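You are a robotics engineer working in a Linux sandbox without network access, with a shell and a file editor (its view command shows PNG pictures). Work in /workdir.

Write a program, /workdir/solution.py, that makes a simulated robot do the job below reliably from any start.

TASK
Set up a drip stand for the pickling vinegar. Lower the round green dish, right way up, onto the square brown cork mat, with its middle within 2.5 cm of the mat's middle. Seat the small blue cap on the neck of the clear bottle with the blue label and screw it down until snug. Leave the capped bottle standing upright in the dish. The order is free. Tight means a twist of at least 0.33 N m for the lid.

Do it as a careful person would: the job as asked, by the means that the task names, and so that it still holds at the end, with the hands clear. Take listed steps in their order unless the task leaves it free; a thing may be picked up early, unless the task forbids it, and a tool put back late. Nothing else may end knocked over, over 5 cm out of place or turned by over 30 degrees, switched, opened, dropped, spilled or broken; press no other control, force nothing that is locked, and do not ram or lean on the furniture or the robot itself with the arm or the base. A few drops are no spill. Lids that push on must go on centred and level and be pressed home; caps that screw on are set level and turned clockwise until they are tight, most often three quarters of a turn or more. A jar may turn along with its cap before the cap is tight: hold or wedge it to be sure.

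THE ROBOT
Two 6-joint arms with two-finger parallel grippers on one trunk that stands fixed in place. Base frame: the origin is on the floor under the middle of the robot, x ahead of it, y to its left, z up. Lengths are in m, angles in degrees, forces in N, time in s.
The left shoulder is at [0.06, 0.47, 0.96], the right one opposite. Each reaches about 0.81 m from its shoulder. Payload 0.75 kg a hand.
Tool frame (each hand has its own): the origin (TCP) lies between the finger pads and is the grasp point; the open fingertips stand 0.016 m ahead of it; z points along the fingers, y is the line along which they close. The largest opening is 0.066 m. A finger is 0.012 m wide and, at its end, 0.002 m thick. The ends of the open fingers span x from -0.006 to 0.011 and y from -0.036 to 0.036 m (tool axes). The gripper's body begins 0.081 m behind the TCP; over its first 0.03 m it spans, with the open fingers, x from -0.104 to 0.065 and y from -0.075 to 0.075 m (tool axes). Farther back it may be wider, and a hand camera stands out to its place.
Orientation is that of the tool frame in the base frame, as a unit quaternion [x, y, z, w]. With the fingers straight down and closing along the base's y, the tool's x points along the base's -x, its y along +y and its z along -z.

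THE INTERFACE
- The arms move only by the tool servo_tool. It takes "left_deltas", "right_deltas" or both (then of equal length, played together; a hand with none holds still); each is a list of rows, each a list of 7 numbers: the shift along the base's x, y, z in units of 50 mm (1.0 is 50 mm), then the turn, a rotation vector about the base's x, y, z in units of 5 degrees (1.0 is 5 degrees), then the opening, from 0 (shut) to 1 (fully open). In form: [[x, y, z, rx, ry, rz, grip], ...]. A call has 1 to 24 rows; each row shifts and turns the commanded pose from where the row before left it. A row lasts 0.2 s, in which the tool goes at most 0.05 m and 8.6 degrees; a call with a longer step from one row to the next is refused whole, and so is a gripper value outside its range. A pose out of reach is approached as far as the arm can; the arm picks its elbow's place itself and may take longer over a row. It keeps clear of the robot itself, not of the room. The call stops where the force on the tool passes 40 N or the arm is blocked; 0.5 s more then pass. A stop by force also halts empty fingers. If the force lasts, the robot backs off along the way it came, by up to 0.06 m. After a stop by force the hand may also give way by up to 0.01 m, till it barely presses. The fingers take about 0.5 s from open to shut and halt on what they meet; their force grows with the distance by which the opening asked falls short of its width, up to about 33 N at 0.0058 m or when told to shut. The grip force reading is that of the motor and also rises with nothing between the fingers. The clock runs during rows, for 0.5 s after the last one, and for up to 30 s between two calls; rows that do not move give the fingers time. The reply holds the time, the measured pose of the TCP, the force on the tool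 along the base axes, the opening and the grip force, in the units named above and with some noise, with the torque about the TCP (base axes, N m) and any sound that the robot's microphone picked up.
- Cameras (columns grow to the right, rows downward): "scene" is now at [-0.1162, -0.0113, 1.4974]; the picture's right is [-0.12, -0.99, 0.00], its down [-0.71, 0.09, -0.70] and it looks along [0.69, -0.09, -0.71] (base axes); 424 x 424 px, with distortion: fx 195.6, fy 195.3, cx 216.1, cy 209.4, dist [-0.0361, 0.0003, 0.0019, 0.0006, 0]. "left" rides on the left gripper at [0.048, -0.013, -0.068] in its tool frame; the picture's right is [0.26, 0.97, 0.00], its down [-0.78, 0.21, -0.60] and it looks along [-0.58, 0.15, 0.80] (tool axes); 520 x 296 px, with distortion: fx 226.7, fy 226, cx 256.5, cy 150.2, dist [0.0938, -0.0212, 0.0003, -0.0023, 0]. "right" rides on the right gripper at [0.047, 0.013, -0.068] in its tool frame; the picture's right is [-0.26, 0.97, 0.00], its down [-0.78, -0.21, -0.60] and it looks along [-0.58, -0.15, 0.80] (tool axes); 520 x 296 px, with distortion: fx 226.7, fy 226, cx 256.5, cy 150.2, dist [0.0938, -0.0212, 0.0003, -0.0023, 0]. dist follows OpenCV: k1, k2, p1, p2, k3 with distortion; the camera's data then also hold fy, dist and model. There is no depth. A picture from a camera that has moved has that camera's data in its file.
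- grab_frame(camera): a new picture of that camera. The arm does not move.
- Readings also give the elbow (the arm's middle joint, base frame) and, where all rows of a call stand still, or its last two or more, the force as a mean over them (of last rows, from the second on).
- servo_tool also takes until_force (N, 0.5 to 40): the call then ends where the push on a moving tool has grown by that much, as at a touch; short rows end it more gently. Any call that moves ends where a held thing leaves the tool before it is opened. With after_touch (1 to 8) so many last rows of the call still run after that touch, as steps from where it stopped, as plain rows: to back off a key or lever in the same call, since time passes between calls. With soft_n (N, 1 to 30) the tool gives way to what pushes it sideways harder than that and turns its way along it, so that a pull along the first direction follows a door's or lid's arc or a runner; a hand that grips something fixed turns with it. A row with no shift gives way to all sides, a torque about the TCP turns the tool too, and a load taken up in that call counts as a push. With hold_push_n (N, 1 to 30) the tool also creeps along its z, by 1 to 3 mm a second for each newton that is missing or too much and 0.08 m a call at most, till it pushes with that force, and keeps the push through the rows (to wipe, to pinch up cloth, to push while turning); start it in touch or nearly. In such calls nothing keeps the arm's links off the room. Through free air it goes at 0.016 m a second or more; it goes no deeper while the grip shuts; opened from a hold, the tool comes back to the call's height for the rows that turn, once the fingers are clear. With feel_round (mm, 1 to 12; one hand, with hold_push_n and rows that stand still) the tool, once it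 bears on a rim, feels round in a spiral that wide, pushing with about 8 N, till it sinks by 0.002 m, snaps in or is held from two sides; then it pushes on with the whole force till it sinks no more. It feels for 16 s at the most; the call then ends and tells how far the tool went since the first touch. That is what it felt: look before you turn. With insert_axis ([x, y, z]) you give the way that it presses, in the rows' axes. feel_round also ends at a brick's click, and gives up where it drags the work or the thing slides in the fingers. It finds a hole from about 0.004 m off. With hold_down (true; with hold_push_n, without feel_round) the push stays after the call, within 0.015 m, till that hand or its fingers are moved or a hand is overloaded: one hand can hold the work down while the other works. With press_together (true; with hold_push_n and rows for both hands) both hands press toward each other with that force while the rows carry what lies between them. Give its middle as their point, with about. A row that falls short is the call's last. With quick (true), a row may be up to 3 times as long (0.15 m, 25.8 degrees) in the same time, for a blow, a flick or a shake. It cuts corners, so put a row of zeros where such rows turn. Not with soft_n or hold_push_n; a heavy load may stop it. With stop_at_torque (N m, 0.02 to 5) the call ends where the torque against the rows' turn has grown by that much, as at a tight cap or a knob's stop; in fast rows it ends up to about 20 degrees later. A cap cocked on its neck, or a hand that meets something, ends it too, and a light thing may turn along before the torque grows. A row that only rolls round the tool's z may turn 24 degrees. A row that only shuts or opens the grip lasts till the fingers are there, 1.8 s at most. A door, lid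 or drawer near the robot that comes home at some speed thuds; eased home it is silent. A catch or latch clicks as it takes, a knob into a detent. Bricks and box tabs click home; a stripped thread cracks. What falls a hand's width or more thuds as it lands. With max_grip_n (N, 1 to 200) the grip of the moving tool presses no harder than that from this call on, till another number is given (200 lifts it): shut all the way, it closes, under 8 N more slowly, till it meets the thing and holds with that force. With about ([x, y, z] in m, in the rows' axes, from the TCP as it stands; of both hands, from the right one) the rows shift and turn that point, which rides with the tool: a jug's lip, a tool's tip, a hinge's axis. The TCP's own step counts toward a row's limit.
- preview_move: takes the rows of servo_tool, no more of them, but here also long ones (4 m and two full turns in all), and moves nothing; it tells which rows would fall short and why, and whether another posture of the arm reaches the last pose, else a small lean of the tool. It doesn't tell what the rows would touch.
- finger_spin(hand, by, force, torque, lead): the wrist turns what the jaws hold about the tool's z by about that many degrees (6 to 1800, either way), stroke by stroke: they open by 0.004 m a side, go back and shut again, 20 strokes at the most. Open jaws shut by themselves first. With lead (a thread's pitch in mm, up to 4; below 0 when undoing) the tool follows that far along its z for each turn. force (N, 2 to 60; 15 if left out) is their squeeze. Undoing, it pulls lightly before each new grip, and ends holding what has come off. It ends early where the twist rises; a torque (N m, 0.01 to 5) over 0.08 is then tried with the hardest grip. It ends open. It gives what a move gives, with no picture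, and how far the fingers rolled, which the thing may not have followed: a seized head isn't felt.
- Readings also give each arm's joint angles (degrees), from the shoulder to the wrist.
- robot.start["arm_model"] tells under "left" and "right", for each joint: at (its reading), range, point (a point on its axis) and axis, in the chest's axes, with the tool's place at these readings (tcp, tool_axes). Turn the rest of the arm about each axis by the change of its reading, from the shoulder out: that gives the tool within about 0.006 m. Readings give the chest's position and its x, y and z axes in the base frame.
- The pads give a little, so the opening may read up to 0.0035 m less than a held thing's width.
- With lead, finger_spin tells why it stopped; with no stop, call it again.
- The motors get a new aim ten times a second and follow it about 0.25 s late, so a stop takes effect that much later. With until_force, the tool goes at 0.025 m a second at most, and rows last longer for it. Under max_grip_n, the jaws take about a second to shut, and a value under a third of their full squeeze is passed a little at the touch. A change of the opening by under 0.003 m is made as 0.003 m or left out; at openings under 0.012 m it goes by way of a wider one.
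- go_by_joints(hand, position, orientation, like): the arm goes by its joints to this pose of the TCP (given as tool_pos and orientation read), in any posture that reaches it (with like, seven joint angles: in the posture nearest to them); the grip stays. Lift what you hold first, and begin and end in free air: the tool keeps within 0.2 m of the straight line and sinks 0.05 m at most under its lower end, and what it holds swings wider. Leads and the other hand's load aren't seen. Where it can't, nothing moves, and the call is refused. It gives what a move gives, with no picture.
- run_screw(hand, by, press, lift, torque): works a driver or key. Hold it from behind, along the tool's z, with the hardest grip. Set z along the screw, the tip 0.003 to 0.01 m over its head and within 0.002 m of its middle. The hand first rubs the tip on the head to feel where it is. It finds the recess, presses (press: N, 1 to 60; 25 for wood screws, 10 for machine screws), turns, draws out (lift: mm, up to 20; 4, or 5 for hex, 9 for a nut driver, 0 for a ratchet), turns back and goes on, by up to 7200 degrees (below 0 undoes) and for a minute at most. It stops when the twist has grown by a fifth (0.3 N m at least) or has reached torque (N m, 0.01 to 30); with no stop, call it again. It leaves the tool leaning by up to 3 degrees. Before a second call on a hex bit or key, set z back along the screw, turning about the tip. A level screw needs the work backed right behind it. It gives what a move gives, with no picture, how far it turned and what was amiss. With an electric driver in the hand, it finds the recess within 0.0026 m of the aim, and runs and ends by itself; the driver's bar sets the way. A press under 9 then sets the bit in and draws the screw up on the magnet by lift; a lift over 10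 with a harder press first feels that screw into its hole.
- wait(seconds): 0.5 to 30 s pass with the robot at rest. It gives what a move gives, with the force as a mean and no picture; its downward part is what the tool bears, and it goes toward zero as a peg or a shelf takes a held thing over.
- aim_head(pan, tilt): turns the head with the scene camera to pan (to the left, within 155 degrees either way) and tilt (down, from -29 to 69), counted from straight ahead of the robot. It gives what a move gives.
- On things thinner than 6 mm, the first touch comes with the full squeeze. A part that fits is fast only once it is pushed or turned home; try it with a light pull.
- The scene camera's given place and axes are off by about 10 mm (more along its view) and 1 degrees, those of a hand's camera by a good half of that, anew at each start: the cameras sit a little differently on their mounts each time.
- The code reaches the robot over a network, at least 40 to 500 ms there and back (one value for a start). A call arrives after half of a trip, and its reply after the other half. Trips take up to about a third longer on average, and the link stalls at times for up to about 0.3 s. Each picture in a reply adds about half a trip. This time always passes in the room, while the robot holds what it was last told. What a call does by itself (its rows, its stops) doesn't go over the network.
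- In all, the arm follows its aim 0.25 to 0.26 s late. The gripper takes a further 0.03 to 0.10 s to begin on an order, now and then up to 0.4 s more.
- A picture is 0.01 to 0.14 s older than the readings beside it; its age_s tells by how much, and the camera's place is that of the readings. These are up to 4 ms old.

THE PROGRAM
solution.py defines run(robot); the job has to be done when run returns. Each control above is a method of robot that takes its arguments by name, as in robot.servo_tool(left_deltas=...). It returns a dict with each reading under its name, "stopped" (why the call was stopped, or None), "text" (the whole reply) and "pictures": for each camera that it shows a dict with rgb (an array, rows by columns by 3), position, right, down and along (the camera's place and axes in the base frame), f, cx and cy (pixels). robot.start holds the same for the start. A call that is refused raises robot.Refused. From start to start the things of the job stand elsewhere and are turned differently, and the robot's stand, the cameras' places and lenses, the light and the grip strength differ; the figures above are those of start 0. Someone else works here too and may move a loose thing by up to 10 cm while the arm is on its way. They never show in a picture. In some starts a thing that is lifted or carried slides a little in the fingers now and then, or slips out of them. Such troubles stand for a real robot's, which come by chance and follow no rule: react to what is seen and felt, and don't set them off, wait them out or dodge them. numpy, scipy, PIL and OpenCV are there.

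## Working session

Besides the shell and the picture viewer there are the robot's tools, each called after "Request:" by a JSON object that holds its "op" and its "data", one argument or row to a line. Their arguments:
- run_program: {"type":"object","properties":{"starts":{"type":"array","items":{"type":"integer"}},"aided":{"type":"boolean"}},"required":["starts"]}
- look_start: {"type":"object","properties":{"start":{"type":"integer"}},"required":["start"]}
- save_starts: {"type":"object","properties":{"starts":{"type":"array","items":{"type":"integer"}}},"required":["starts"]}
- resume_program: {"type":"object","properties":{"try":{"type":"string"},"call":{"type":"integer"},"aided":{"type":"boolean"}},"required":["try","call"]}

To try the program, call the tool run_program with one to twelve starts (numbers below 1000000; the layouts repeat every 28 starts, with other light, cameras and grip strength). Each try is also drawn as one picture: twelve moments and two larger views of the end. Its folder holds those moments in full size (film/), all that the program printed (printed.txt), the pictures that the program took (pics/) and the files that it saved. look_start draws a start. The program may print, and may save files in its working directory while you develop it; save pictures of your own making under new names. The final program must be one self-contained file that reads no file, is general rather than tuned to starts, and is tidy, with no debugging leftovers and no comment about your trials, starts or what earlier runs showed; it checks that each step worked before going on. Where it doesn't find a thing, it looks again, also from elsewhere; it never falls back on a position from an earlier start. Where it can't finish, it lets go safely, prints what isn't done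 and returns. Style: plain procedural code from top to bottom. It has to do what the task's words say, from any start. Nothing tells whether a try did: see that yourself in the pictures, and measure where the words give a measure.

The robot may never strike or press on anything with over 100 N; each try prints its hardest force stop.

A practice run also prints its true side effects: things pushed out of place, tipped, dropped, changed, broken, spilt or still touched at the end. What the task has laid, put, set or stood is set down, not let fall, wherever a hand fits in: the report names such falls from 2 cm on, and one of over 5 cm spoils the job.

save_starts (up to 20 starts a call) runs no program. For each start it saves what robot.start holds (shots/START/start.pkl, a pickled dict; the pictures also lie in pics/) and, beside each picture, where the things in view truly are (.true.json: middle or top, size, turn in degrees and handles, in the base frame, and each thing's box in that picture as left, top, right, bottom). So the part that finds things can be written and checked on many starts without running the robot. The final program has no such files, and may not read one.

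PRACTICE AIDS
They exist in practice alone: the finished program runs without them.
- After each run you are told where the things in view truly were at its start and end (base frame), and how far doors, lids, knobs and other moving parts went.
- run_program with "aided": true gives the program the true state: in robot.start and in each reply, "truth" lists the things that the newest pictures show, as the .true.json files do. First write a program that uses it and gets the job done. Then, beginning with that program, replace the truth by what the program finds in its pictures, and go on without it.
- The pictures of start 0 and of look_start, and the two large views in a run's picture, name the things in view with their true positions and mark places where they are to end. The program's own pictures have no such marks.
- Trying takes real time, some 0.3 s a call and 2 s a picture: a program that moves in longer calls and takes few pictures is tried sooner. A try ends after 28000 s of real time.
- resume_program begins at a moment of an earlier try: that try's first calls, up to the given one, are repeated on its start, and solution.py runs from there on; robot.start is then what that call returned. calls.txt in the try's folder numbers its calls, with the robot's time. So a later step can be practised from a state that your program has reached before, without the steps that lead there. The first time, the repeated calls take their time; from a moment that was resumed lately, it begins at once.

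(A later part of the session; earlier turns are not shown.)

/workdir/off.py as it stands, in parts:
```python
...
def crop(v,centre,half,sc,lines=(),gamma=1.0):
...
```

Request:
{"op": "run_program", "data": {
  "starts": [161,162,163,164,165,166,167,168,169,170,171,172]
}}

```text
start 161: the program ran to its end; ended at 428 s after 382 calls; force stops 0; side effects: none; picture: runs/050_start161/film.png
truly, at the start (base frame, m): nut dish middle [0.376, -0.373, 0.93], turned 149.0 degrees; cork trivet middle [0.378, -0.162, 0.913], turned 88.0 degrees; condiment bottle middle [0.461, 0.04, 1.026], turned -117.0 degrees; nut dish top [0.376, -0.373, 0.914], turned 149.0 degrees; popping corn cup middle [0.34, 0.55, 0.94], turned -90.0 degrees; popper switch middle [0.463, 0.63, 0.954], turned to 0.0 degrees (shut 0.0, open 60.0); popper hood middle [0.548, 0.669, 1.169], turned to -0.0 degrees (shut 0.0, open 100.0); apple ring middle [0.31, -0.68, 0.913], turned -90.0 degrees; apple ring middle [0.385, -0.68, 0.913], turned -90.0 degrees; hot air popcorn popper middle [0.549, 0.63, 1.02], turned -90.0 degrees; pint canning jar middle [0.575, -0.37, 0.971], turned -90.0 degrees; apple ring middle [0.46, -0.68, 0.913], turned -90.0 degrees; lid middle [0.605, -0.6, 0.999], turned -90.0 degrees; lid middle [0.37, 0.17, 0.919], turned -90.0 degrees; screw-top jelly jar middle [0.605, -0.6, 0.956], turned -90.0 degrees
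truly, at the end (base frame, m): nut dish middle [0.381, -0.166, 0.936], turned -178.0 degrees; cork trivet middle [0.378, -0.162, 0.913], turned 88.0 degrees; condiment bottle middle [0.379, -0.166, 1.036], turned -141.0 degrees; nut dish top [0.381, -0.166, 0.92], turned -178.0 degrees; popping corn cup middle [0.34, 0.55, 0.94], turned -90.0 degrees; popper hood middle [0.548, 0.669, 1.169], turned to -0.0 degrees (shut 0.0, open 100.0); lid middle [0.379, -0.166, 1.147], turned 127.0 degrees; popper switch middle [0.463, 0.63, 0.954], turned to 0.0 degrees (shut 0.0, open 60.0); apple ring middle [0.31, -0.68, 0.913], turned -90.0 degrees; hot air popcorn popper middle [0.549, 0.63, 1.02], turned -90.0 degrees; apple ring middle [0.385, -0.68, 0.913], turned -90.0 degrees; pint canning jar middle [0.575, -0.37, 0.971], turned -90.0 degrees; lid middle [0.605, -0.6, 0.999], turned -90.0 degrees; apple ring middle [0.46, -0.68, 0.913], turned -90.0 degrees; screw-top jelly jar middle [0.605, -0.6, 0.956], turned -90.0 degrees
truly, parts that move: popper switch turns from 0 (shut) to 60 (open) degrees: 0 at the start, 0 to 0 on the way, 0 at the end; popper hood turns from 0 (shut) to 100 (open) degrees: -0 at the start, -0 to -0 on the way, -0 at the end; blind slat turns from 0 (shut) to 72 (open) degrees: 0 at the start, 0 to 0 on the way, 0 at the end; blind slat turns from 0 (shut) to 72 (open) degrees: 0 at the start, 0 to 0 on the way, 0 at the end; blind slat turns from 0 (shut) to 72 (open) degrees: 0 at the start, 0 to 0 on the way, 0 at the end; blind slat turns from 0 (shut) to 72 (open) degrees: 0 at the start, 0 to 0 on the way, 0 at the end; jar cabinet right drawer slides from 0 (shut) to 368 (open) mm: 0 at the start, 0 to 0 on the way, 0 at the end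; window cabinet left drawer slides from 0 (shut) to 368 (open) mm: 0 at the start, 0 to 0 on the way, 0 at the end
Setback: the dish is not where it was.
Done: the capped bottle stands in the dish on the mat.

start 162: the program ran to its end; ended at 410 s after 318 calls; force stops 0; side effects: none; picture: runs/050_start162/film.png
truly, at the start (base frame, m): nut dish middle [0.409, -0.293, 0.93], turned 159.0 degrees; cork trivet middle [0.407, 0.024, 0.913], turned 91.0 degrees; condiment bottle middle [0.404, 0.198, 1.026], turned 88.0 degrees; nut dish top [0.409, -0.293, 0.914], turned 159.0 degrees; apple ring middle [0.31, -0.58, 0.913], turned -90.0 degrees; apple ring middle [0.385, -0.58, 0.913], turned -90.0 degrees; popping corn cup middle [0.34, 0.65, 0.94], turned -90.0 degrees; apple ring middle [0.46, -0.58, 0.913], turned -90.0 degrees; lid middle [0.37, 0.27, 0.919], turned -90.0 degrees; lid middle [0.63, -0.449, 0.999], turned -90.0 degrees; screw-top jelly jar middle [0.63, -0.449, 0.956], turned -90.0 degrees; hot air popcorn popper middle [0.549, 0.73, 1.02], turned -90.0 degrees; jar cabinet right drawer middle [0.462, 0.424, 0.755], slid to 0.0 (shut 0.0, open 0.368); window cabinet right drawer middle [0.463, -0.534, 0.756], slid to 0.0 (shut 0.0, open 0.368); pint canning jar middle [0.6, -0.219, 0.971], turned -90.0 degrees
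truly, at the end (base frame, m): nut dish middle [0.409, 0.022, 0.936], turned -179.0 degrees; cork trivet middle [0.407, 0.025, 0.913], turned 91.0 degrees; condiment bottle middle [0.408, 0.021, 1.036], turned 64.0 degrees; nut dish top [0.409, 0.022, 0.92], turned -179.0 degrees; apple ring middle [0.31, -0.58, 0.913], turned -90.0 degrees; popping corn cup middle [0.34, 0.65, 0.94], turned -90.0 degrees; apple ring middle [0.385, -0.58, 0.913], turned -90.0 degrees; apple ring middle [0.46, -0.58, 0.913], turned -90.0 degrees; lid middle [0.63, -0.449, 0.999], turned -90.0 degrees; hot air popcorn popper middle [0.549, 0.73, 1.02], turned -90.0 degrees; screw-top jelly jar middle [0.63, -0.449, 0.956], turned -90.0 degrees
truly, parts that move: jar cabinet right drawer slides from 0 (shut) to 368 (open) mm: 0 at the start, 0 to 0 on the way, 0 at the end; window cabinet right drawer slides from 0 (shut) to 368 (open) mm: 0 at the start, 0 to 0 on the way, 0 at the end; popper switch turns from 0 (shut) to 60 (open) degrees: 0 at the start, 0 to 0 on the way, 0 at the end; popper hood turns from 0 (shut) to 100 (open) degrees: -0 at the start, -0 to -0 on the way, -0 at the end; blind slat turns from 0 (shut) to 72 (open) degrees: 0 at the start, 0 to 0 on the way, 0 at the end; blind slat turns from 0 (shut) to 72 (open) degrees: 0 at the start, 0 to 0 on the way, 0 at the end; blind slat turns from 0 (shut) to 72 (open) degrees: 0 at the start, 0 to 0 on the way, 0 at the end; blind slat turns from 0 (shut) to 72 (open) degrees: 0 at the start, 0 to 0 on the way, 0 at the end
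Done: the capped bottle stands in the dish on the mat.

start 163: the program ran to its end; ended at 424 s after 337 calls; force stops 0; side effects: none; picture: runs/050_start163/film.png
truly, at the start (base frame, m): nut dish middle [0.49, -0.226, 0.93], turned 142.0 degrees; cork trivet middle [0.425, 0.03, 0.913], turned 173.0 degrees; condiment bottle middle [0.486, 0.22, 1.026], turned -177.0 degrees; nut dish top [0.49, -0.226, 0.914], turned 142.0 degrees; apple ring middle [0.36, -0.53, 0.913], turned -90.0 degrees; apple ring middle [0.435, -0.53, 0.913], turned -90.0 degrees; lid middle [0.42, 0.32, 0.919], turned -90.0 degrees; apple ring middle [0.51, -0.53, 0.913], turned -90.0 degrees; popping corn cup middle [0.39, 0.7, 0.94], turned -90.0 degrees; popper switch middle [0.513, 0.78, 0.954], turned to 0.0 degrees (shut 0.0, open 60.0); lid middle [0.709, -0.45, 0.999], turned -90.0 degrees
truly, at the end (base frame, m): nut dish middle [0.424, 0.03, 0.936], turned 166.0 degrees; cork trivet middle [0.425, 0.03, 0.913], turned 173.0 degrees; condiment bottle middle [0.416, 0.03, 1.036], turned 161.0 degrees; apple ring middle [0.36, -0.53, 0.913], turned -90.0 degrees; apple ring middle [0.435, -0.53, 0.913], turned -90.0 degrees; popping corn cup middle [0.39, 0.7, 0.94], turned -90.0 degrees; apple ring middle [0.51, -0.53, 0.913], turned -90.0 degrees
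truly, parts that move: popper switch turns from 0 (shut) to 60 (open) degrees: 0 at the start, 0 to 0 on the way, 0 at the end; window cabinet right drawer slides from 0 (shut) to 368 (open) mm: 0 at the start, 0 to 0 on the way, 0 at the end; jar cabinet right drawer slides from 0 (shut) to 368 (open) mm: 0 at the start, 0 to 0 on the way, 0 at the end; dehydrator top tray slides from 0 (shut) to 190 (open) mm: 0 at the start, 0 to 0 on the way, 0 at the end; dehydrator middle tray slides from 0 (shut) to 190 (open) mm: 0 at the start, 0 to 0 on the way, 0 at the end; window cabinet left drawer slides from 0 (shut) to 368 (open) mm: 0 at the start, 0 to 0 on the way, 0 at the end
Done: the capped bottle stands in the dish on the mat.

start 164: the program ran to its end; ended at 467 s after 370 calls; force stops 0; side effects: none; picture: runs/050_start164/film.png
truly, at the start (base frame, m): nut dish middle [0.441, -0.243, 0.93], turned -93.0 degrees; cork trivet middle [0.35, 0.009, 0.913], turned 5.0 degrees; condiment bottle middle [0.448, 0.268, 1.026], turned -55.0 degrees; nut dish top [0.441, -0.243, 0.914], turned -93.0 degrees; apple ring middle [0.31, -0.58, 0.913], turned -90.0 degrees; apple ring middle [0.385, -0.58, 0.913], turned -90.0 degrees; popping corn cup middle [0.34, 0.65, 0.94], turned -90.0 degrees; apple ring middle [0.46, -0.58, 0.913], turned -90.0 degrees; lid middle [0.37, 0.27, 0.919], turned -90.0 degrees; lid middle [0.63, -0.456, 0.999], turned -90.0 degrees; popper switch middle [0.463, 0.73, 0.954], turned to 0.0 degrees (shut 0.0, open 60.0); popper hood middle [0.548, 0.769, 1.169], turned to -0.0 degrees (shut 0.0, open 100.0); screw-top jelly jar middle [0.63, -0.456, 0.956], turned -90.0 degrees; hot air popcorn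 popper middle [0.549, 0.73, 1.02], turned -90.0 degrees; pint canning jar middle [0.6, -0.226, 0.971], turned -90.0 degrees; jar cabinet right drawer middle [0.462, 0.424, 0.755], slid to 0.0 (shut 0.0, open 0.368)
truly, at the end (base frame, m): nut dish middle [0.353, 0.01, 0.936], turned -67.0 degrees; cork trivet middle [0.35, 0.009, 0.913], turned 5.0 degrees; condiment bottle middle [0.354, 0.006, 1.036], turned -91.0 degrees; nut dish top [0.353, 0.01, 0.92], turned -67.0 degrees; apple ring middle [0.31, -0.58, 0.913], turned -90.0 degrees; popping corn cup middle [0.34, 0.65, 0.94], turned -90.0 degrees; apple ring middle [0.385, -0.58, 0.913], turned -90.0 degrees; apple ring middle [0.46, -0.58, 0.913], turned -90.0 degrees; popper hood middle [0.548, 0.769, 1.169], turned to -0.0 degrees (shut 0.0, open 100.0); lid middle [0.63, -0.456, 0.999], turned -90.0 degrees; popper switch middle [0.463, 0.73, 0.954], turned to 0.0 degrees (shut 0.0, open 60.0); screw-top jelly jar middle [0.63, -0.456, 0.956], turned -90.0 degrees; hot air popcorn popper middle [0.549, 0.73, 1.02], turned -90.0 degrees
truly, parts that move: popper switch turns from 0 (shut) to 60 (open) degrees: 0 at the start, 0 to 0 on the way, 0 at the end; popper hood turns from 0 (shut) to 100 (open) degrees: -0 at the start, -0 to -0 on the way, -0 at the end; jar cabinet right drawer slides from 0 (shut) to 368 (open) mm: 0 at the start, 0 to 0 on the way, 0 at the end; window cabinet right drawer slides from 0 (shut) to 368 (open) mm: 0 at the start, 0 to 0 on the way, 0 at the end; blind slat turns from 0 (shut) to 72 (open) degrees: 0 at the start, 0 to 0 on the way, 0 at the end; blind slat turns from 0 (shut) to 72 (open) degrees: 0 at the start, 0 to 0 on the way, 0 at the end; blind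 slat turns from 0 (shut) to 72 (open) degrees: 0 at the start, 0 to 0 on the way, 0 at the end; blind slat turns from 0 (shut) to 72 (open) degrees: 0 at the start, 0 to 0 on the way, 0 at the end
Done: the capped bottle stands in the dish on the mat.

start 165: the program ran to its end; ended at 488 s after 326 calls; force stops 0; side effects: none; picture: runs/050_start165/film.png
truly, at the start (base frame, m): nut dish middle [0.328, -0.313, 0.93], turned -127.0 degrees; cork trivet middle [0.357, -0.02, 0.913], turned -90.0 degrees; condiment bottle middle [0.386, 0.147, 1.026], turned -68.0 degrees; nut dish top [0.328, -0.313, 0.914], turned -127.0 degrees; apple ring middle [0.31, -0.58, 0.913], turned -90.0 degrees; apple ring middle [0.385, -0.58, 0.913], turned -90.0 degrees; popping corn cup middle [0.34, 0.65, 0.94], turned -90.0 degrees; apple ring middle [0.46, -0.58, 0.913], turned -90.0 degrees; lid middle [0.37, 0.27, 0.919], turned -90.0 degrees; lid middle [0.587, -0.5, 0.999], turned -90.0 degrees; screw-top jelly jar middle [0.587, -0.5, 0.956], turned -90.0 degrees; pint canning jar middle [0.557, -0.27, 0.971], turned -90.0 degrees; hot air popcorn popper middle [0.549, 0.73, 1.02], turned -90.0 degrees; jar cabinet right drawer middle [0.462, 0.424, 0.755], slid to 0.0 (shut 0.0, open 0.368); window cabinet right drawer middle [0.463, -0.534, 0.756], slid to 0.0 (shut 0.0, open 0.368)
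truly, at the end (base frame, m): nut dish middle [0.362, -0.024, 0.936], turned -105.0 degrees; cork trivet middle [0.358, -0.019, 0.913], turned -90.0 degrees; condiment bottle middle [0.368, -0.032, 1.036], turned -74.0 degrees; nut dish top [0.362, -0.024, 0.92], turned -105.0 degrees; apple ring middle [0.31, -0.58, 0.913], turned -90.0 degrees; apple ring middle [0.385, -0.58, 0.913], turned -90.0 degrees; lid middle [0.587, -0.5, 0.999], turned -90.0 degrees; apple ring middle [0.46, -0.58, 0.913], turned -90.0 degrees; screw-top jelly jar middle [0.587, -0.5, 0.956], turned -90.0 degrees; pint canning jar middle [0.557, -0.27, 0.971], turned -90.0 degrees; hot air popcorn popper middle [0.549, 0.73, 1.02], turned -90.0 degrees; lid middle [0.368, -0.032, 1.147], turned 63.0 degrees
truly, parts that move: jar cabinet right drawer slides from 0 (shut) to 368 (open) mm: 0 at the start, 0 to 0 on the way, 0 at the end; window cabinet right drawer slides from 0 (shut) to 368 (open) mm: 0 at the start, 0 to 0 on the way, 0 at the end; popper switch turns from 0 (shut) to 60 (open) degrees: 0 at the start, 0 to 0 on the way, 0 at the end; popper hood turns from 0 (shut) to 100 (open) degrees: -0 at the start, -0 to -0 on the way, -0 at the end; blind slat turns from 0 (shut) to 72 (open) degrees: 0 at the start, 0 to 0 on the way, 0 at the end; blind slat turns from 0 (shut) to 72 (open) degrees: 0 at the start, 0 to 0 on the way, 0 at the end; blind slat turns from 0 (shut) to 72 (open) degrees: 0 at the start, 0 to 0 on the way, 0 at the end; blind slat turns from 0 (shut) to 72 (open) degrees: 0 at the start, 0 to 0 on the way, 0 at the end
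Done: the capped bottle stands in the dish on the mat.

start 166: the program ran to its end; ended at 402 s after 351 calls; force stops 0; side effects: none; picture: runs/050_start166/film.png
truly, at the start (base frame, m): nut dish middle [0.5, -0.266, 0.93], turned 37.0 degrees; cork trivet middle [0.435, -0.06, 0.913], turned -80.0 degrees; condiment bottle middle [0.451, 0.144, 1.026], turned 167.0 degrees; nut dish top [0.5, -0.266, 0.914], turned 37.0 degrees; popping corn cup middle [0.39, 0.6, 0.94], turned -90.0 degrees; apple ring middle [0.36, -0.63, 0.913], turned -90.0 degrees; apple ring middle [0.435, -0.63, 0.913], turned -90.0 degrees; apple ring middle [0.51, -0.63, 0.913], turned -90.0 degrees; popper switch middle [0.513, 0.68, 0.954], turned to 0.0 degrees (shut 0.0, open 60.0); lid middle [0.42, 0.22, 0.919], turned -90.0 degrees; hot air popcorn popper middle [0.599, 0.68, 1.02], turned -90.0 degrees
truly, at the end (base frame, m): nut dish middle [0.426, -0.055, 0.936], turned 66.0 degrees; cork trivet middle [0.435, -0.06, 0.913], turned -80.0 degrees; condiment bottle middle [0.427, -0.057, 1.036], turned 152.0 degrees; nut dish top [0.426, -0.055, 0.92], turned 66.0 degrees; popping corn cup middle [0.39, 0.6, 0.94], turned -90.0 degrees; apple ring middle [0.36, -0.63, 0.913], turned -90.0 degrees; apple ring middle [0.435, -0.63, 0.913], turned -90.0 degrees; popper switch middle [0.513, 0.68, 0.954], turned to 0.0 degrees (shut 0.0, open 60.0); apple ring middle [0.51, -0.63, 0.913], turned -90.0 degrees; lid middle [0.427, -0.057, 1.147], turned 138.0 degrees; hot air popcorn popper middle [0.599, 0.68, 1.02], turned -90.0 degrees
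truly, parts that move: popper switch turns from 0 (shut) to 60 (open) degrees: 0 at the start, 0 to 0 on the way, 0 at the end; jar cabinet right drawer slides from 0 (shut) to 368 (open) mm: 0 at the start, 0 to 0 on the way, 0 at the end; window cabinet right drawer slides from 0 (shut) to 368 (open) mm: 0 at the start, 0 to 0 on the way, 0 at the end; popper hood turns from 0 (shut) to 100 (open) degrees: -0 at the start, -0 to -0 on the way, -0 at the end; window cabinet left drawer slides from 0 (shut) to 368 (open) mm: 0 at the start, 0 to 0 on the way, 0 at the end
Done: the capped bottle stands in the dish on the mat.

start 167: the program ran to its end; ended at 367 s after 326 calls; force stops 0; side effects: none; picture: runs/050_start167/film.png
truly, at the start (base frame, m): nut dish middle [0.418, -0.322, 0.93], turned -166.0 degrees; cork trivet middle [0.392, -0.091, 0.913], turned 81.0 degrees; condiment bottle middle [0.524, 0.189, 1.026], turned -1.0 degrees; nut dish top [0.418, -0.322, 0.914], turned -166.0 degrees; apple ring middle [0.31, -0.58, 0.913], turned -90.0 degrees; apple ring middle [0.385, -0.58, 0.913], turned -90.0 degrees; popping corn cup middle [0.34, 0.65, 0.94], turned -90.0 degrees; apple ring middle [0.46, -0.58, 0.913], turned -90.0 degrees; lid middle [0.37, 0.27, 0.919], turned -90.0 degrees; lid middle [0.665, -0.5, 0.999], turned -90.0 degrees; hot air popcorn popper middle [0.549, 0.73, 1.02], turned -90.0 degrees; screw-top jelly jar middle [0.665, -0.5, 0.956], turned -90.0 degrees; pint canning jar middle [0.635, -0.27, 0.971], turned -90.0 degrees; jar cabinet right drawer middle [0.462, 0.424, 0.755], slid to 0.0 (shut 0.0, open 0.368); window cabinet right drawer middle [0.463, -0.534, 0.756], slid to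 0.0 (shut 0.0, open 0.368)
truly, at the end (base frame, m): nut dish middle [0.395, -0.098, 0.936], turned -149.0 degrees; cork trivet middle [0.392, -0.091, 0.913], turned 81.0 degrees; condiment bottle middle [0.391, -0.099, 1.036], turned -48.0 degrees; apple ring middle [0.31, -0.58, 0.913], turned -90.0 degrees; apple ring middle [0.385, -0.58, 0.913], turned -90.0 degrees; apple ring middle [0.46, -0.58, 0.913], turned -90.0 degrees; lid middle [0.391, -0.099, 1.147], turned 41.0 degrees; lid middle [0.665, -0.5, 0.999], turned -90.0 degrees; hot air popcorn popper middle [0.549, 0.73, 1.02], turned -90.0 degrees
truly, parts that move: jar cabinet right drawer slides from 0 (shut) to 368 (open) mm: 0 at the start, 0 to 0 on the way, 0 at the end; window cabinet right drawer slides from 0 (shut) to 368 (open) mm: 0 at the start, 0 to 0 on the way, 0 at the end; dehydrator top tray slides from 0 (shut) to 190 (open) mm: 0 at the start, 0 to 0 on the way, 0 at the end; popper switch turns from 0 (shut) to 60 (open) degrees: 0 at the start, 0 to 0 on the way, 0 at the end; popper hood turns from 0 (shut) to 100 (open) degrees: -0 at the start, -0 to -0 on the way, -0 at the end; blind slat turns from 0 (shut) to 72 (open) degrees: 0 at the start, 0 to 0 on the way, 0 at the end; blind slat turns from 0 (shut) to 72 (open) degrees: 0 at the start, 0 to 0 on the way, 0 at the end; blind slat turns from 0 (shut) to 72 (open) degrees: 0 at the start, 0 to 0 on the way, 0 at the end
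Done: the capped bottle stands in the dish on the mat.

start 168: the program ran to its end; ended at 536 s after 413 calls; force stops 0; side effects: none; picture: runs/050_start168/film.png
truly, at the start (base frame, m): nut dish middle [0.483, -0.318, 0.93], turned -47.0 degrees; cork trivet middle [0.432, 0.001, 0.913], turned 5.0 degrees; condiment bottle middle [0.477, 0.176, 1.026], turned -175.0 degrees; nut dish top [0.483, -0.318, 0.914], turned -47.0 degrees; apple ring middle [0.41, -0.58, 0.913], turned -90.0 degrees; popping corn cup middle [0.44, 0.65, 0.94], turned -90.0 degrees; apple ring middle [0.485, -0.58, 0.913], turned -90.0 degrees; lid middle [0.47, 0.27, 0.919], turned -90.0 degrees; apple ring middle [0.56, -0.58, 0.913], turned -90.0 degrees; lid middle [0.675, -0.5, 0.999], turned -90.0 degrees; popper switch middle [0.563, 0.73, 0.954], turned to 0.0 degrees (shut 0.0, open 60.0); screw-top jelly jar middle [0.675, -0.5, 0.956], turned -90.0 degrees; pint canning jar middle [0.645, -0.27, 0.971], turned -90.0 degrees
truly, at the end (base frame, m): nut dish middle [0.431, 0.001, 0.936], turned -18.0 degrees; cork trivet middle [0.432, 0.0, 0.913], turned 5.0 degrees; condiment bottle middle [0.429, 0.0, 1.036], turned 166.0 degrees; nut dish top [0.431, 0.001, 0.92], turned -18.0 degrees; apple ring middle [0.41, -0.58, 0.913], turned -90.0 degrees; popping corn cup middle [0.44, 0.65, 0.94], turned -90.0 degrees; apple ring middle [0.485, -0.58, 0.913], turned -90.0 degrees; apple ring middle [0.56, -0.58, 0.913], turned -90.0 degrees; lid middle [0.675, -0.5, 0.999], turned -90.0 degrees
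truly, parts that move: popper switch turns from 0 (shut) to 60 (open) degrees: 0 at the start, 0 to 0 on the way, 0 at the end; jar cabinet right drawer slides from 0 (shut) to 368 (open) mm: 0 at the start, 0 to 0 on the way, 0 at the end; window cabinet right drawer slides from 0 (shut) to 368 (open) mm: 0 at the start, 0 to 0 on the way, 0 at the end; popper hood turns from 0 (shut) to 100 (open) degrees: -0 at the start, -0 to -0 on the way, -0 at the end; window cabinet left drawer slides from 0 (shut) to 368 (open) mm: 0 at the start, 0 to 0 on the way, 0 at the end
Done: the capped bottle stands in the dish on the mat.

start 169: the program ran to its end; ended at 677 s after 407 calls; force stops 0; side effects: none; picture: runs/050_start169/film.png
truly, at the start (base frame, m): nut dish middle [0.382, -0.25, 0.93], turned -105.0 degrees; cork trivet middle [0.365, -0.006, 0.913], turned -78.0 degrees; condiment bottle middle [0.488, 0.182, 1.026], turned 120.0 degrees; nut dish top [0.382, -0.25, 0.914], turned -105.0 degrees; apple ring middle [0.31, -0.58, 0.913], turned -90.0 degrees; apple ring middle [0.385, -0.58, 0.913], turned -90.0 degrees; popping corn cup middle [0.34, 0.65, 0.94], turned -90.0 degrees; apple ring middle [0.46, -0.58, 0.913], turned -90.0 degrees; lid middle [0.37, 0.27, 0.919], turned -90.0 degrees; lid middle [0.63, -0.465, 0.999], turned -90.0 degrees; popper switch middle [0.463, 0.73, 0.954], turned to 0.0 degrees (shut 0.0, open 60.0); popper hood middle [0.548, 0.769, 1.169], turned to -0.0 degrees (shut 0.0, open 100.0); screw-top jelly jar middle [0.63, -0.465, 0.956], turned -90.0 degrees; hot air popcorn popper middle [0.549, 0.73, 1.02], turned -90.0 degrees; pint canning jar middle [0.6, -0.235, 0.971], turned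 -90.0 degrees; jar cabinet right drawer middle [0.462, 0.424, 0.755], slid to 0.0 (shut 0.0, open 0.368)
truly, at the end (base frame, m): nut dish middle [0.363, -0.005, 0.936], turned -79.0 degrees; cork trivet middle [0.365, -0.006, 0.913], turned -78.0 degrees; condiment bottle middle [0.365, -0.01, 1.036], turned 84.0 degrees; nut dish top [0.363, -0.005, 0.92], turned -79.0 degrees; apple ring middle [0.31, -0.58, 0.913], turned -90.0 degrees; popping corn cup middle [0.34, 0.65, 0.94], turned -90.0 degrees; apple ring middle [0.385, -0.58, 0.913], turned -90.0 degrees; apple ring middle [0.46, -0.58, 0.913], turned -90.0 degrees; lid middle [0.63, -0.465, 0.999], turned -90.0 degrees; popper switch middle [0.463, 0.73, 0.954], turned to 0.0 degrees (shut 0.0, open 60.0); hot air popcorn popper middle [0.549, 0.73, 1.02], turned -90.0 degrees; screw-top jelly jar middle [0.63, -0.465, 0.956], turned -90.0 degrees
truly, parts that move: popper switch turns from 0 (shut) to 60 (open) degrees: 0 at the start, 0 to 0 on the way, 0 at the end; popper hood turns from 0 (shut) to 100 (open) degrees: -0 at the start, -0 to -0 on the way, -0 at the end; jar cabinet right drawer slides from 0 (shut) to 368 (open) mm: 0 at the start, 0 to 0 on the way, 0 at the end; blind slat turns from 0 (shut) to 72 (open) degrees: 0 at the start, 0 to 0 on the way, 0 at the end; blind slat turns from 0 (shut) to 72 (open) degrees: 0 at the start, 0 to 0 on the way, 0 at the end; blind slat turns from 0 (shut) to 72 (open) degrees: 0 at the start, 0 to 0 on the way, 0 at the end; blind slat turns from 0 (shut) to 72 (open) degrees: 0 at the start, 0 to 0 on the way, 0 at the end; blind slat turns from 0 (shut) to 72 (open) degrees: 0 at the start, 0 to 0 on the way, 0 at the end
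Setback: the capped bottle is nowhere to be seen.
Done: the capped bottle stands in the dish on the mat.

start 170: the program ran to its end; ended at 727 s after 503 calls; force stops 0; side effects: none; picture: runs/050_start170/film.png
truly, at the start (base frame, m): nut dish middle [0.525, -0.243, 0.93], turned -109.0 degrees; cork trivet middle [0.435, 0.045, 0.913], turned -158.0 degrees; condiment bottle middle [0.534, 0.215, 1.026], turned 89.0 degrees; nut dish top [0.525, -0.243, 0.914], turned -109.0 degrees; apple ring middle [0.36, -0.58, 0.913], turned -90.0 degrees; apple ring middle [0.435, -0.58, 0.913], turned -90.0 degrees; popping corn cup middle [0.39, 0.65, 0.94], turned -90.0 degrees; lid middle [0.42, 0.27, 0.919], turned -90.0 degrees; apple ring middle [0.51, -0.58, 0.913], turned -90.0 degrees; popper switch middle [0.513, 0.73, 0.954], turned to 0.0 degrees (shut 0.0, open 60.0); popper hood middle [0.598, 0.769, 1.169], turned to -0.0 degrees (shut 0.0, open 100.0); hot air popcorn popper middle [0.599, 0.73, 1.02], turned -90.0 degrees
truly, at the end (base frame, m): nut dish middle [0.429, 0.045, 0.936], turned -81.0 degrees; cork trivet middle [0.435, 0.045, 0.913], turned -158.0 degrees; condiment bottle middle [0.425, 0.05, 1.036], turned 65.0 degrees; apple ring middle [0.36, -0.58, 0.913], turned -90.0 degrees; popping corn cup middle [0.39, 0.65, 0.94], turned -90.0 degrees; apple ring middle [0.435, -0.58, 0.913], turned -90.0 degrees; apple ring middle [0.51, -0.58, 0.913], turned -90.0 degrees; popper hood middle [0.598, 0.769, 1.169], turned to -0.0 degrees (shut 0.0, open 100.0); popper switch middle [0.513, 0.73, 0.954], turned to 0.0 degrees (shut 0.0, open 60.0)
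truly, parts that move: popper switch turns from 0 (shut) to 60 (open) degrees: 0 at the start, 0 to 0 on the way, 0 at the end; popper hood turns from 0 (shut) to 100 (open) degrees: -0 at the start, -0 to -0 on the way, -0 at the end; jar cabinet right drawer slides from 0 (shut) to 368 (open) mm: 0 at the start, 0 to 0 on the way, 0 at the end; window cabinet right drawer slides from 0 (shut) to 368 (open) mm: 0 at the start, 0 to 0 on the way, 0 at the end; window cabinet left drawer slides from 0 (shut) to 368 (open) mm: 0 at the start, 0 to 0 on the way, 0 at the end; blind slat turns from 0 (shut) to 72 (open) degrees: 0 at the start, 0 to 0 on the way, 0 at the end; blind slat turns from 0 (shut) to 72 (open) degrees: 0 at the start, 0 to 0 on the way, 0 at the end; blind slat turns from 0 (shut) to 72 (open) degrees: 0 at the start, 0 to 0 on the way, 0 at the end
Done: the capped bottle stands in the dish on the mat.

start 171: the program ran to its end; ended at 502 s after 321 calls; force stops 0; side effects: none; picture: runs/050_start171/film.png
truly, at the start (base frame, m): nut dish middle [0.373, -0.295, 0.93], turned -74.0 degrees; cork trivet middle [0.403, 0.007, 0.913], turned -87.0 degrees; condiment bottle middle [0.441, 0.186, 1.026], turned -110.0 degrees; nut dish top [0.373, -0.295, 0.914], turned -74.0 degrees; apple ring middle [0.36, -0.53, 0.913], turned -90.0 degrees; apple ring middle [0.435, -0.53, 0.913], turned -90.0 degrees; lid middle [0.42, 0.32, 0.919], turned -90.0 degrees; apple ring middle [0.51, -0.53, 0.913], turned -90.0 degrees; popping corn cup middle [0.39, 0.7, 0.94], turned -90.0 degrees; lid middle [0.637, -0.45, 0.999], turned -90.0 degrees; screw-top jelly jar middle [0.637, -0.45, 0.956], turned -90.0 degrees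; popper switch middle [0.513, 0.78, 0.954], turned to 0.0 degrees (shut 0.0, open 60.0); pint canning jar middle [0.607, -0.22, 0.971], turned -90.0 degrees
truly, at the end (base frame, m): nut dish middle [0.4, 0.009, 0.936], turned -43.0 degrees; cork trivet middle [0.403, 0.008, 0.913], turned -88.0 degrees; condiment bottle middle [0.39, 0.021, 1.036], turned -145.0 degrees; apple ring middle [0.36, -0.53, 0.913], turned -90.0 degrees; apple ring middle [0.435, -0.53, 0.913], turned -90.0 degrees; popping corn cup middle [0.39, 0.7, 0.94], turned -90.0 degrees; apple ring middle [0.51, -0.53, 0.913], turned -90.0 degrees; lid middle [0.637, -0.45, 0.999], turned -90.0 degrees; screw-top jelly jar middle [0.637, -0.45, 0.956], turned -90.0 degrees
truly, parts that move: popper switch turns from 0 (shut) to 60 (open) degrees: 0 at the start, 0 to 0 on the way, 0 at the end; jar cabinet right drawer slides from 0 (shut) to 368 (open) mm: 0 at the start, 0 to 0 on the way, 0 at the end; window cabinet right drawer slides from 0 (shut) to 368 (open) mm: 0 at the start, 0 to 0 on the way, 0 at the end; dehydrator top tray slides from 0 (shut) to 190 (open) mm: 0 at the start, 0 to 0 on the way, 0 at the end; window cabinet left drawer slides from 0 (shut) to 368 (open) mm: 0 at the start, 0 to 0 on the way, 0 at the end
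Done: the capped bottle stands in the dish on the mat.

start 172: the program ran to its end; ended at 732 s after 478 calls; force stops 0; side effects: none; picture: runs/050_start172/film.png
truly, at the start (base frame, m): nut dish middle [0.358, -0.371, 0.93], turned -114.0 degrees; cork trivet middle [0.438, -0.051, 0.913], turned -84.0 degrees; condiment bottle middle [0.374, 0.13, 1.026], turned 22.0 degrees; nut dish top [0.358, -0.371, 0.914], turned -114.0 degrees; popping corn cup middle [0.34, 0.6, 0.94], turned -90.0 degrees; apple ring middle [0.31, -0.63, 0.913], turned -90.0 degrees; apple ring middle [0.385, -0.63, 0.913], turned -90.0 degrees; apple ring middle [0.46, -0.63, 0.913], turned -90.0 degrees; lid middle [0.37, 0.22, 0.919], turned -90.0 degrees; hot air popcorn popper middle [0.549, 0.68, 1.02], turned -90.0 degrees; lid middle [0.666, -0.55, 0.999], turned -90.0 degrees; pint canning jar middle [0.636, -0.32, 0.971], turned -90.0 degrees; screw-top jelly jar middle [0.666, -0.55, 0.956], turned -90.0 degrees; jar cabinet right drawer middle [0.462, 0.374, 0.755], slid to 0.0 (shut 0.0, open 0.368); window cabinet right drawer middle [0.463, -0.584, 0.756], slid to 0.0 (shut 0.0, open 0.368)
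truly, at the end (base frame, m): nut dish middle [0.43, -0.049, 0.936], turned -78.0 degrees; cork trivet middle [0.438, -0.051, 0.913], turned -84.0 degrees; condiment bottle middle [0.428, -0.05, 1.036], turned 17.0 degrees; apple ring middle [0.31, -0.63, 0.913], turned -90.0 degrees; apple ring middle [0.385, -0.63, 0.913], turned -90.0 degrees; apple ring middle [0.46, -0.63, 0.913], turned -90.0 degrees; hot air popcorn popper middle [0.549, 0.68, 1.02], turned -90.0 degrees; lid middle [0.666, -0.55, 0.999], turned -90.0 degrees; lid middle [0.428, -0.05, 1.148], turned 154.0 degrees
truly, parts that move: jar cabinet right drawer slides from 0 (shut) to 368 (open) mm: 0 at the start, 0 to 0 on the way, 0 at the end; window cabinet right drawer slides from 0 (shut) to 368 (open) mm: 0 at the start, 0 to 0 on the way, 0 at the end; popper switch turns from 0 (shut) to 60 (open) degrees: 0 at the start, 0 to 0 on the way, 0 at the end; popper hood turns from 0 (shut) to 100 (open) degrees: -0 at the start, -0 to -0 on the way, -0 at the end; blind slat turns from 0 (shut) to 72 (open) degrees: 0 at the start, 0 to 0 on the way, 0 at the end; blind slat turns from 0 (shut) to 72 (open) degrees: 0 at the start, 0 to 0 on the way, 0 at the end; blind slat turns from 0 (shut) to 72 (open) degrees: 0 at the start, 0 to 0 on the way, 0 at the end; blind slat turns from 0 (shut) to 72 (open) degrees: 0 at the start, 0 to 0 on the way, 0 at the end
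Setback: the bottle has slid in the left hand.
Setback: the cap has slid in the left hand.
Done: the capped bottle stands in the dish on the mat.
```

```bash
cd /workdir; cmp solution.py final_050.py && echo same; python3 lint.py; ls runs | tail -15; ls runs/050_start162 runs/050_start162/film
```

```text
same
lines 1264 long []
unused {'run'}
facing shadows {'roll'}
match_grain shadows {'score'}
calibrate shadows {'roll'}
look_from shadows {'roll'}
find shadows {'roll'}
[]
047_start152
048_start152
049_start158
050_start161
050_start162
050_start163
050_start164
050_start165
050_start166
050_start167
050_start168
050_start169
050_start170
050_start171
050_start172
runs/050_start162:
calls.txt
film
film.png
pics
printed.txt
solution.py

runs/050_start162/film:
00_0s.png
01_54s.png
02_79s.png
03_152s.png
04_235s.png
05_301s.png
06_309s.png
07_315s.png
08_338s.png
09_347s.png
10_399s.png
11_410s.png
```

View /workdir/runs/050_start162/film.png

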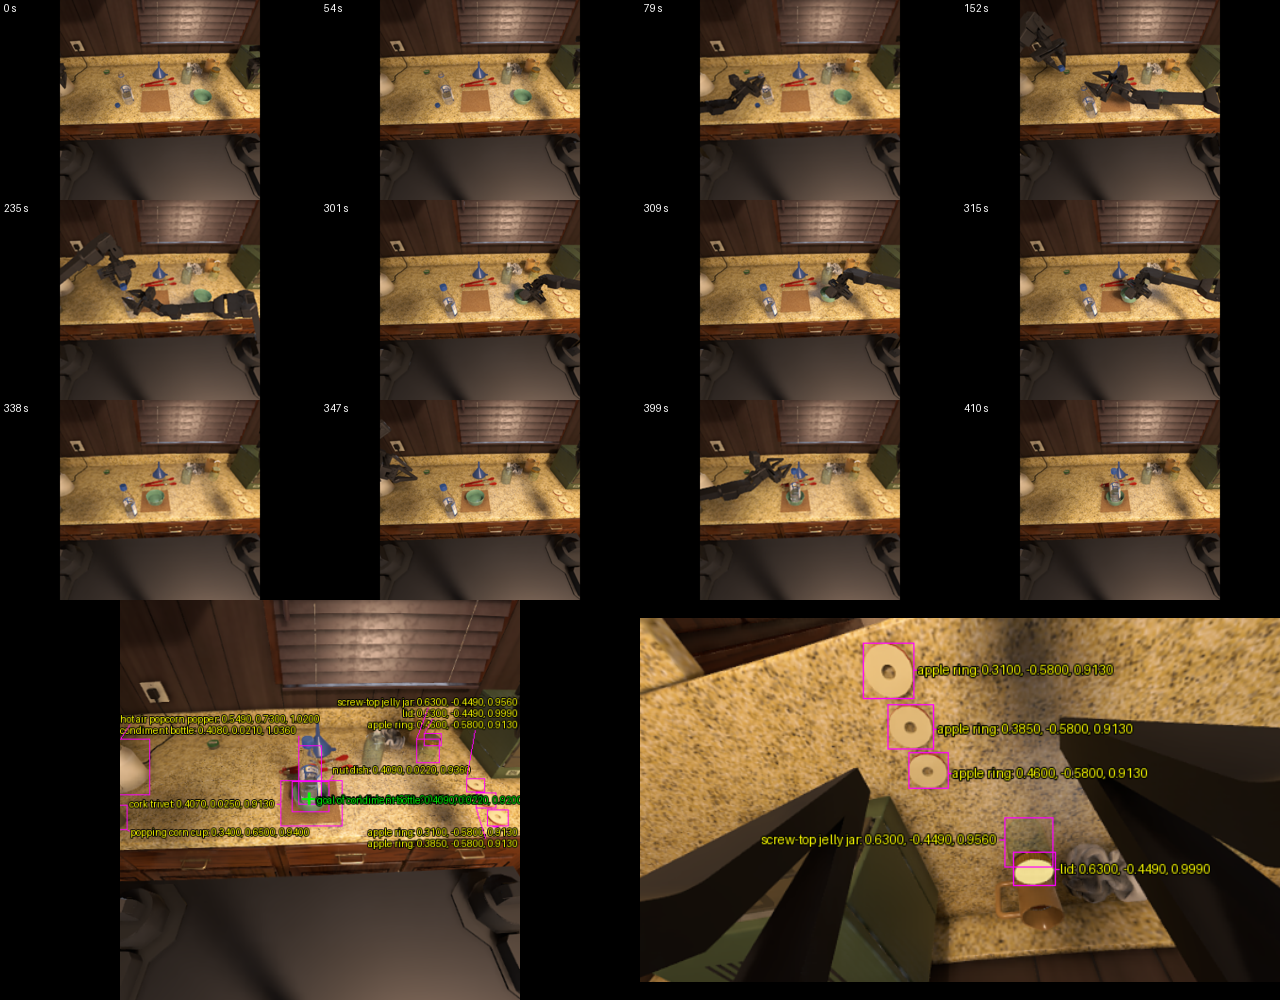

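```bash
cd /workdir; for n in 161 162 163 164 165 166 167 168 169 170 171 172; do echo "== $n"; cat runs/050_start$n/printed.txt | head -20; done; python3 -c "
from PIL import Image
im=Image.open('runs/050_start162/film.png'); print(im.size)
im=Image.open('runs/050_start162/film/11_410s.png'); print(im.size)"
```

```text
== 161
Setback: the dish is not where it was.
Done: the capped bottle stands in the dish on the mat.
== 162
Done: the capped bottle stands in the dish on the mat.
== 163
Done: the capped bottle stands in the dish on the mat.
== 164
Done: the capped bottle stands in the dish on the mat.
== 165
Done: the capped bottle stands in the dish on the mat.
== 166
Done: the capped bottle stands in the dish on the mat.
== 167
Done: the capped bottle stands in the dish on the mat.
== 168
Done: the capped bottle stands in the dish on the mat.
== 169
Setback: the capped bottle is nowhere to be seen.
Done: the capped bottle stands in the dish on the mat.
== 170
Done: the capped bottle stands in the dish on the mat.
== 171
Done: the capped bottle stands in the dish on the mat.
== 172
Setback: the bottle has slid in the left hand.
Setback: the cap has slid in the left hand.
Done: the capped bottle stands in the dish on the mat.
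(1280, 1000)
(640, 400)
```

```bash
cd /workdir; python3 - <<'E'
from PIL import Image, ImageDraw
import glob, numpy as np
tiles=[]
for n in range(161,173):
    f=sorted(glob.glob(f'runs/050_start{n}/film/*.png'))[-1]
    im=Image.open(f).convert('RGB')
    tiles.append((n,im))
    print(n,f,im.size)
W=Image.new('RGB',(4*400,3*400))
for i,(n,im) in enumerate(tiles):
    c=im.crop((220,100,420,300)).resize((400,400),Image.LANCZOS)
    ImageDraw.Draw(c).text((4,4),str(n),fill=(255,255,0))
    W.paste(c,((i%4)*400,(i//4)*400))
W.save('end050.png')
E
for n in 161 162 163; do ls runs/050_start$n/pics | tail -6; done
```

```text
161 runs/050_start161/film/11_428s.png (640, 400)
162 runs/050_start162/film/11_410s.png (640, 400)
163 runs/050_start163/film/11_424s.png (640, 400)
164 runs/050_start164/film/11_467s.png (640, 400)
165 runs/050_start165/film/11_488s.png (640, 400)
166 runs/050_start166/film/11_402s.png (640, 400)
167 runs/050_start167/film/11_367s.png (640, 400)
168 runs/050_start168/film/11_536s.png (640, 400)
169 runs/050_start169/film/11_677s.png (640, 400)
170 runs/050_start170/film/11_727s.png (640, 400)
171 runs/050_start171/film/11_502s.png (640, 400)
172 runs/050_start172/film/11_732s.png (640, 400)
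414_scene.json
414_scene.png
415_scene.json
415_scene.png
416_scene.json
416_scene.png
348_scene.json
348_scene.png
349_scene.json
349_scene.png
350_scene.json
350_scene.png
367_scene.json
367_scene.png
368_scene.json
368_scene.png
369_scene.json
369_scene.png
```

View /workdir/end050.png

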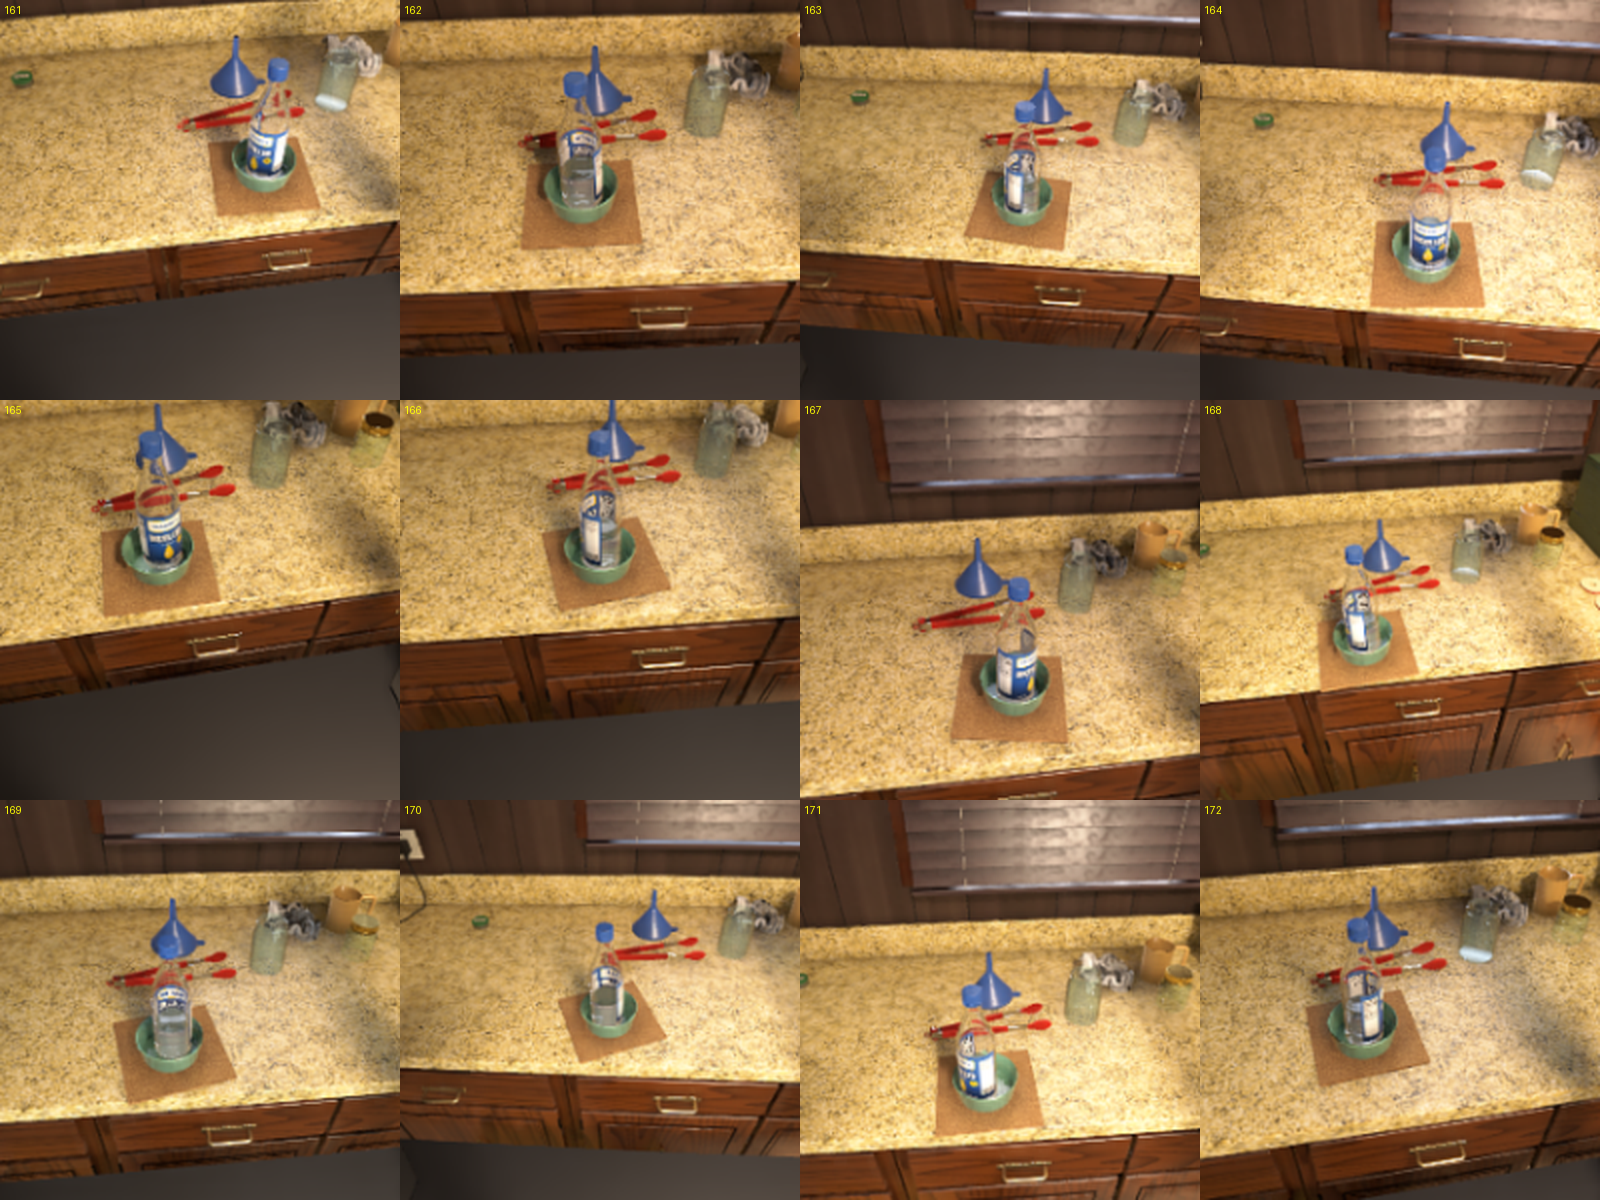

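```bash
cd /workdir; wc -l runs/050_start16[29]/calls.txt runs/050_start170/calls.txt; head -5 runs/050_start169/calls.txt | cut -c1-200; cat src/x_main.py; grep -n "nowhere" src/*.py
```

```text
  318 runs/050_start162/calls.txt
  407 runs/050_start169/calls.txt
  503 runs/050_start170/calls.txt
 1228 total
1 3.9 s servo_tool
2 4.3 s grab_frame
3 4.8 s grab_frame
4 10.7 s servo_tool
5 12.2 s servo_tool
# ---------------------------------------------------------------- the job

def run(robot):
    begin(robot)
    steps = [(calibrate, "the cameras are not calibrated"),
             (put_cap_on, "the cap is not on the bottle"),
             (tighten_cap, "the cap is not screwed tight"),
             (place_dish, "the dish is not on the middle of the mat"),
             (stand_bottle, "the bottle does not stand in the dish on the mat")]
    for done, (step, _) in enumerate(steps):
        for _ in range(TRIES):
            try:
                step()
                break
            except (Setback, robot.Refused) as trouble:
                print(f"Setback: {trouble}.")
                let_go()
        else:
            print("Not done: " + "; ".join(undone for _, undone in steps[done:]) + ".")
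            return
    print("Done: the capped bottle stands in the dish on the mat.")
src/f_hands.py:198:        raise Setback(f"the {thing} is nowhere to be seen")
```

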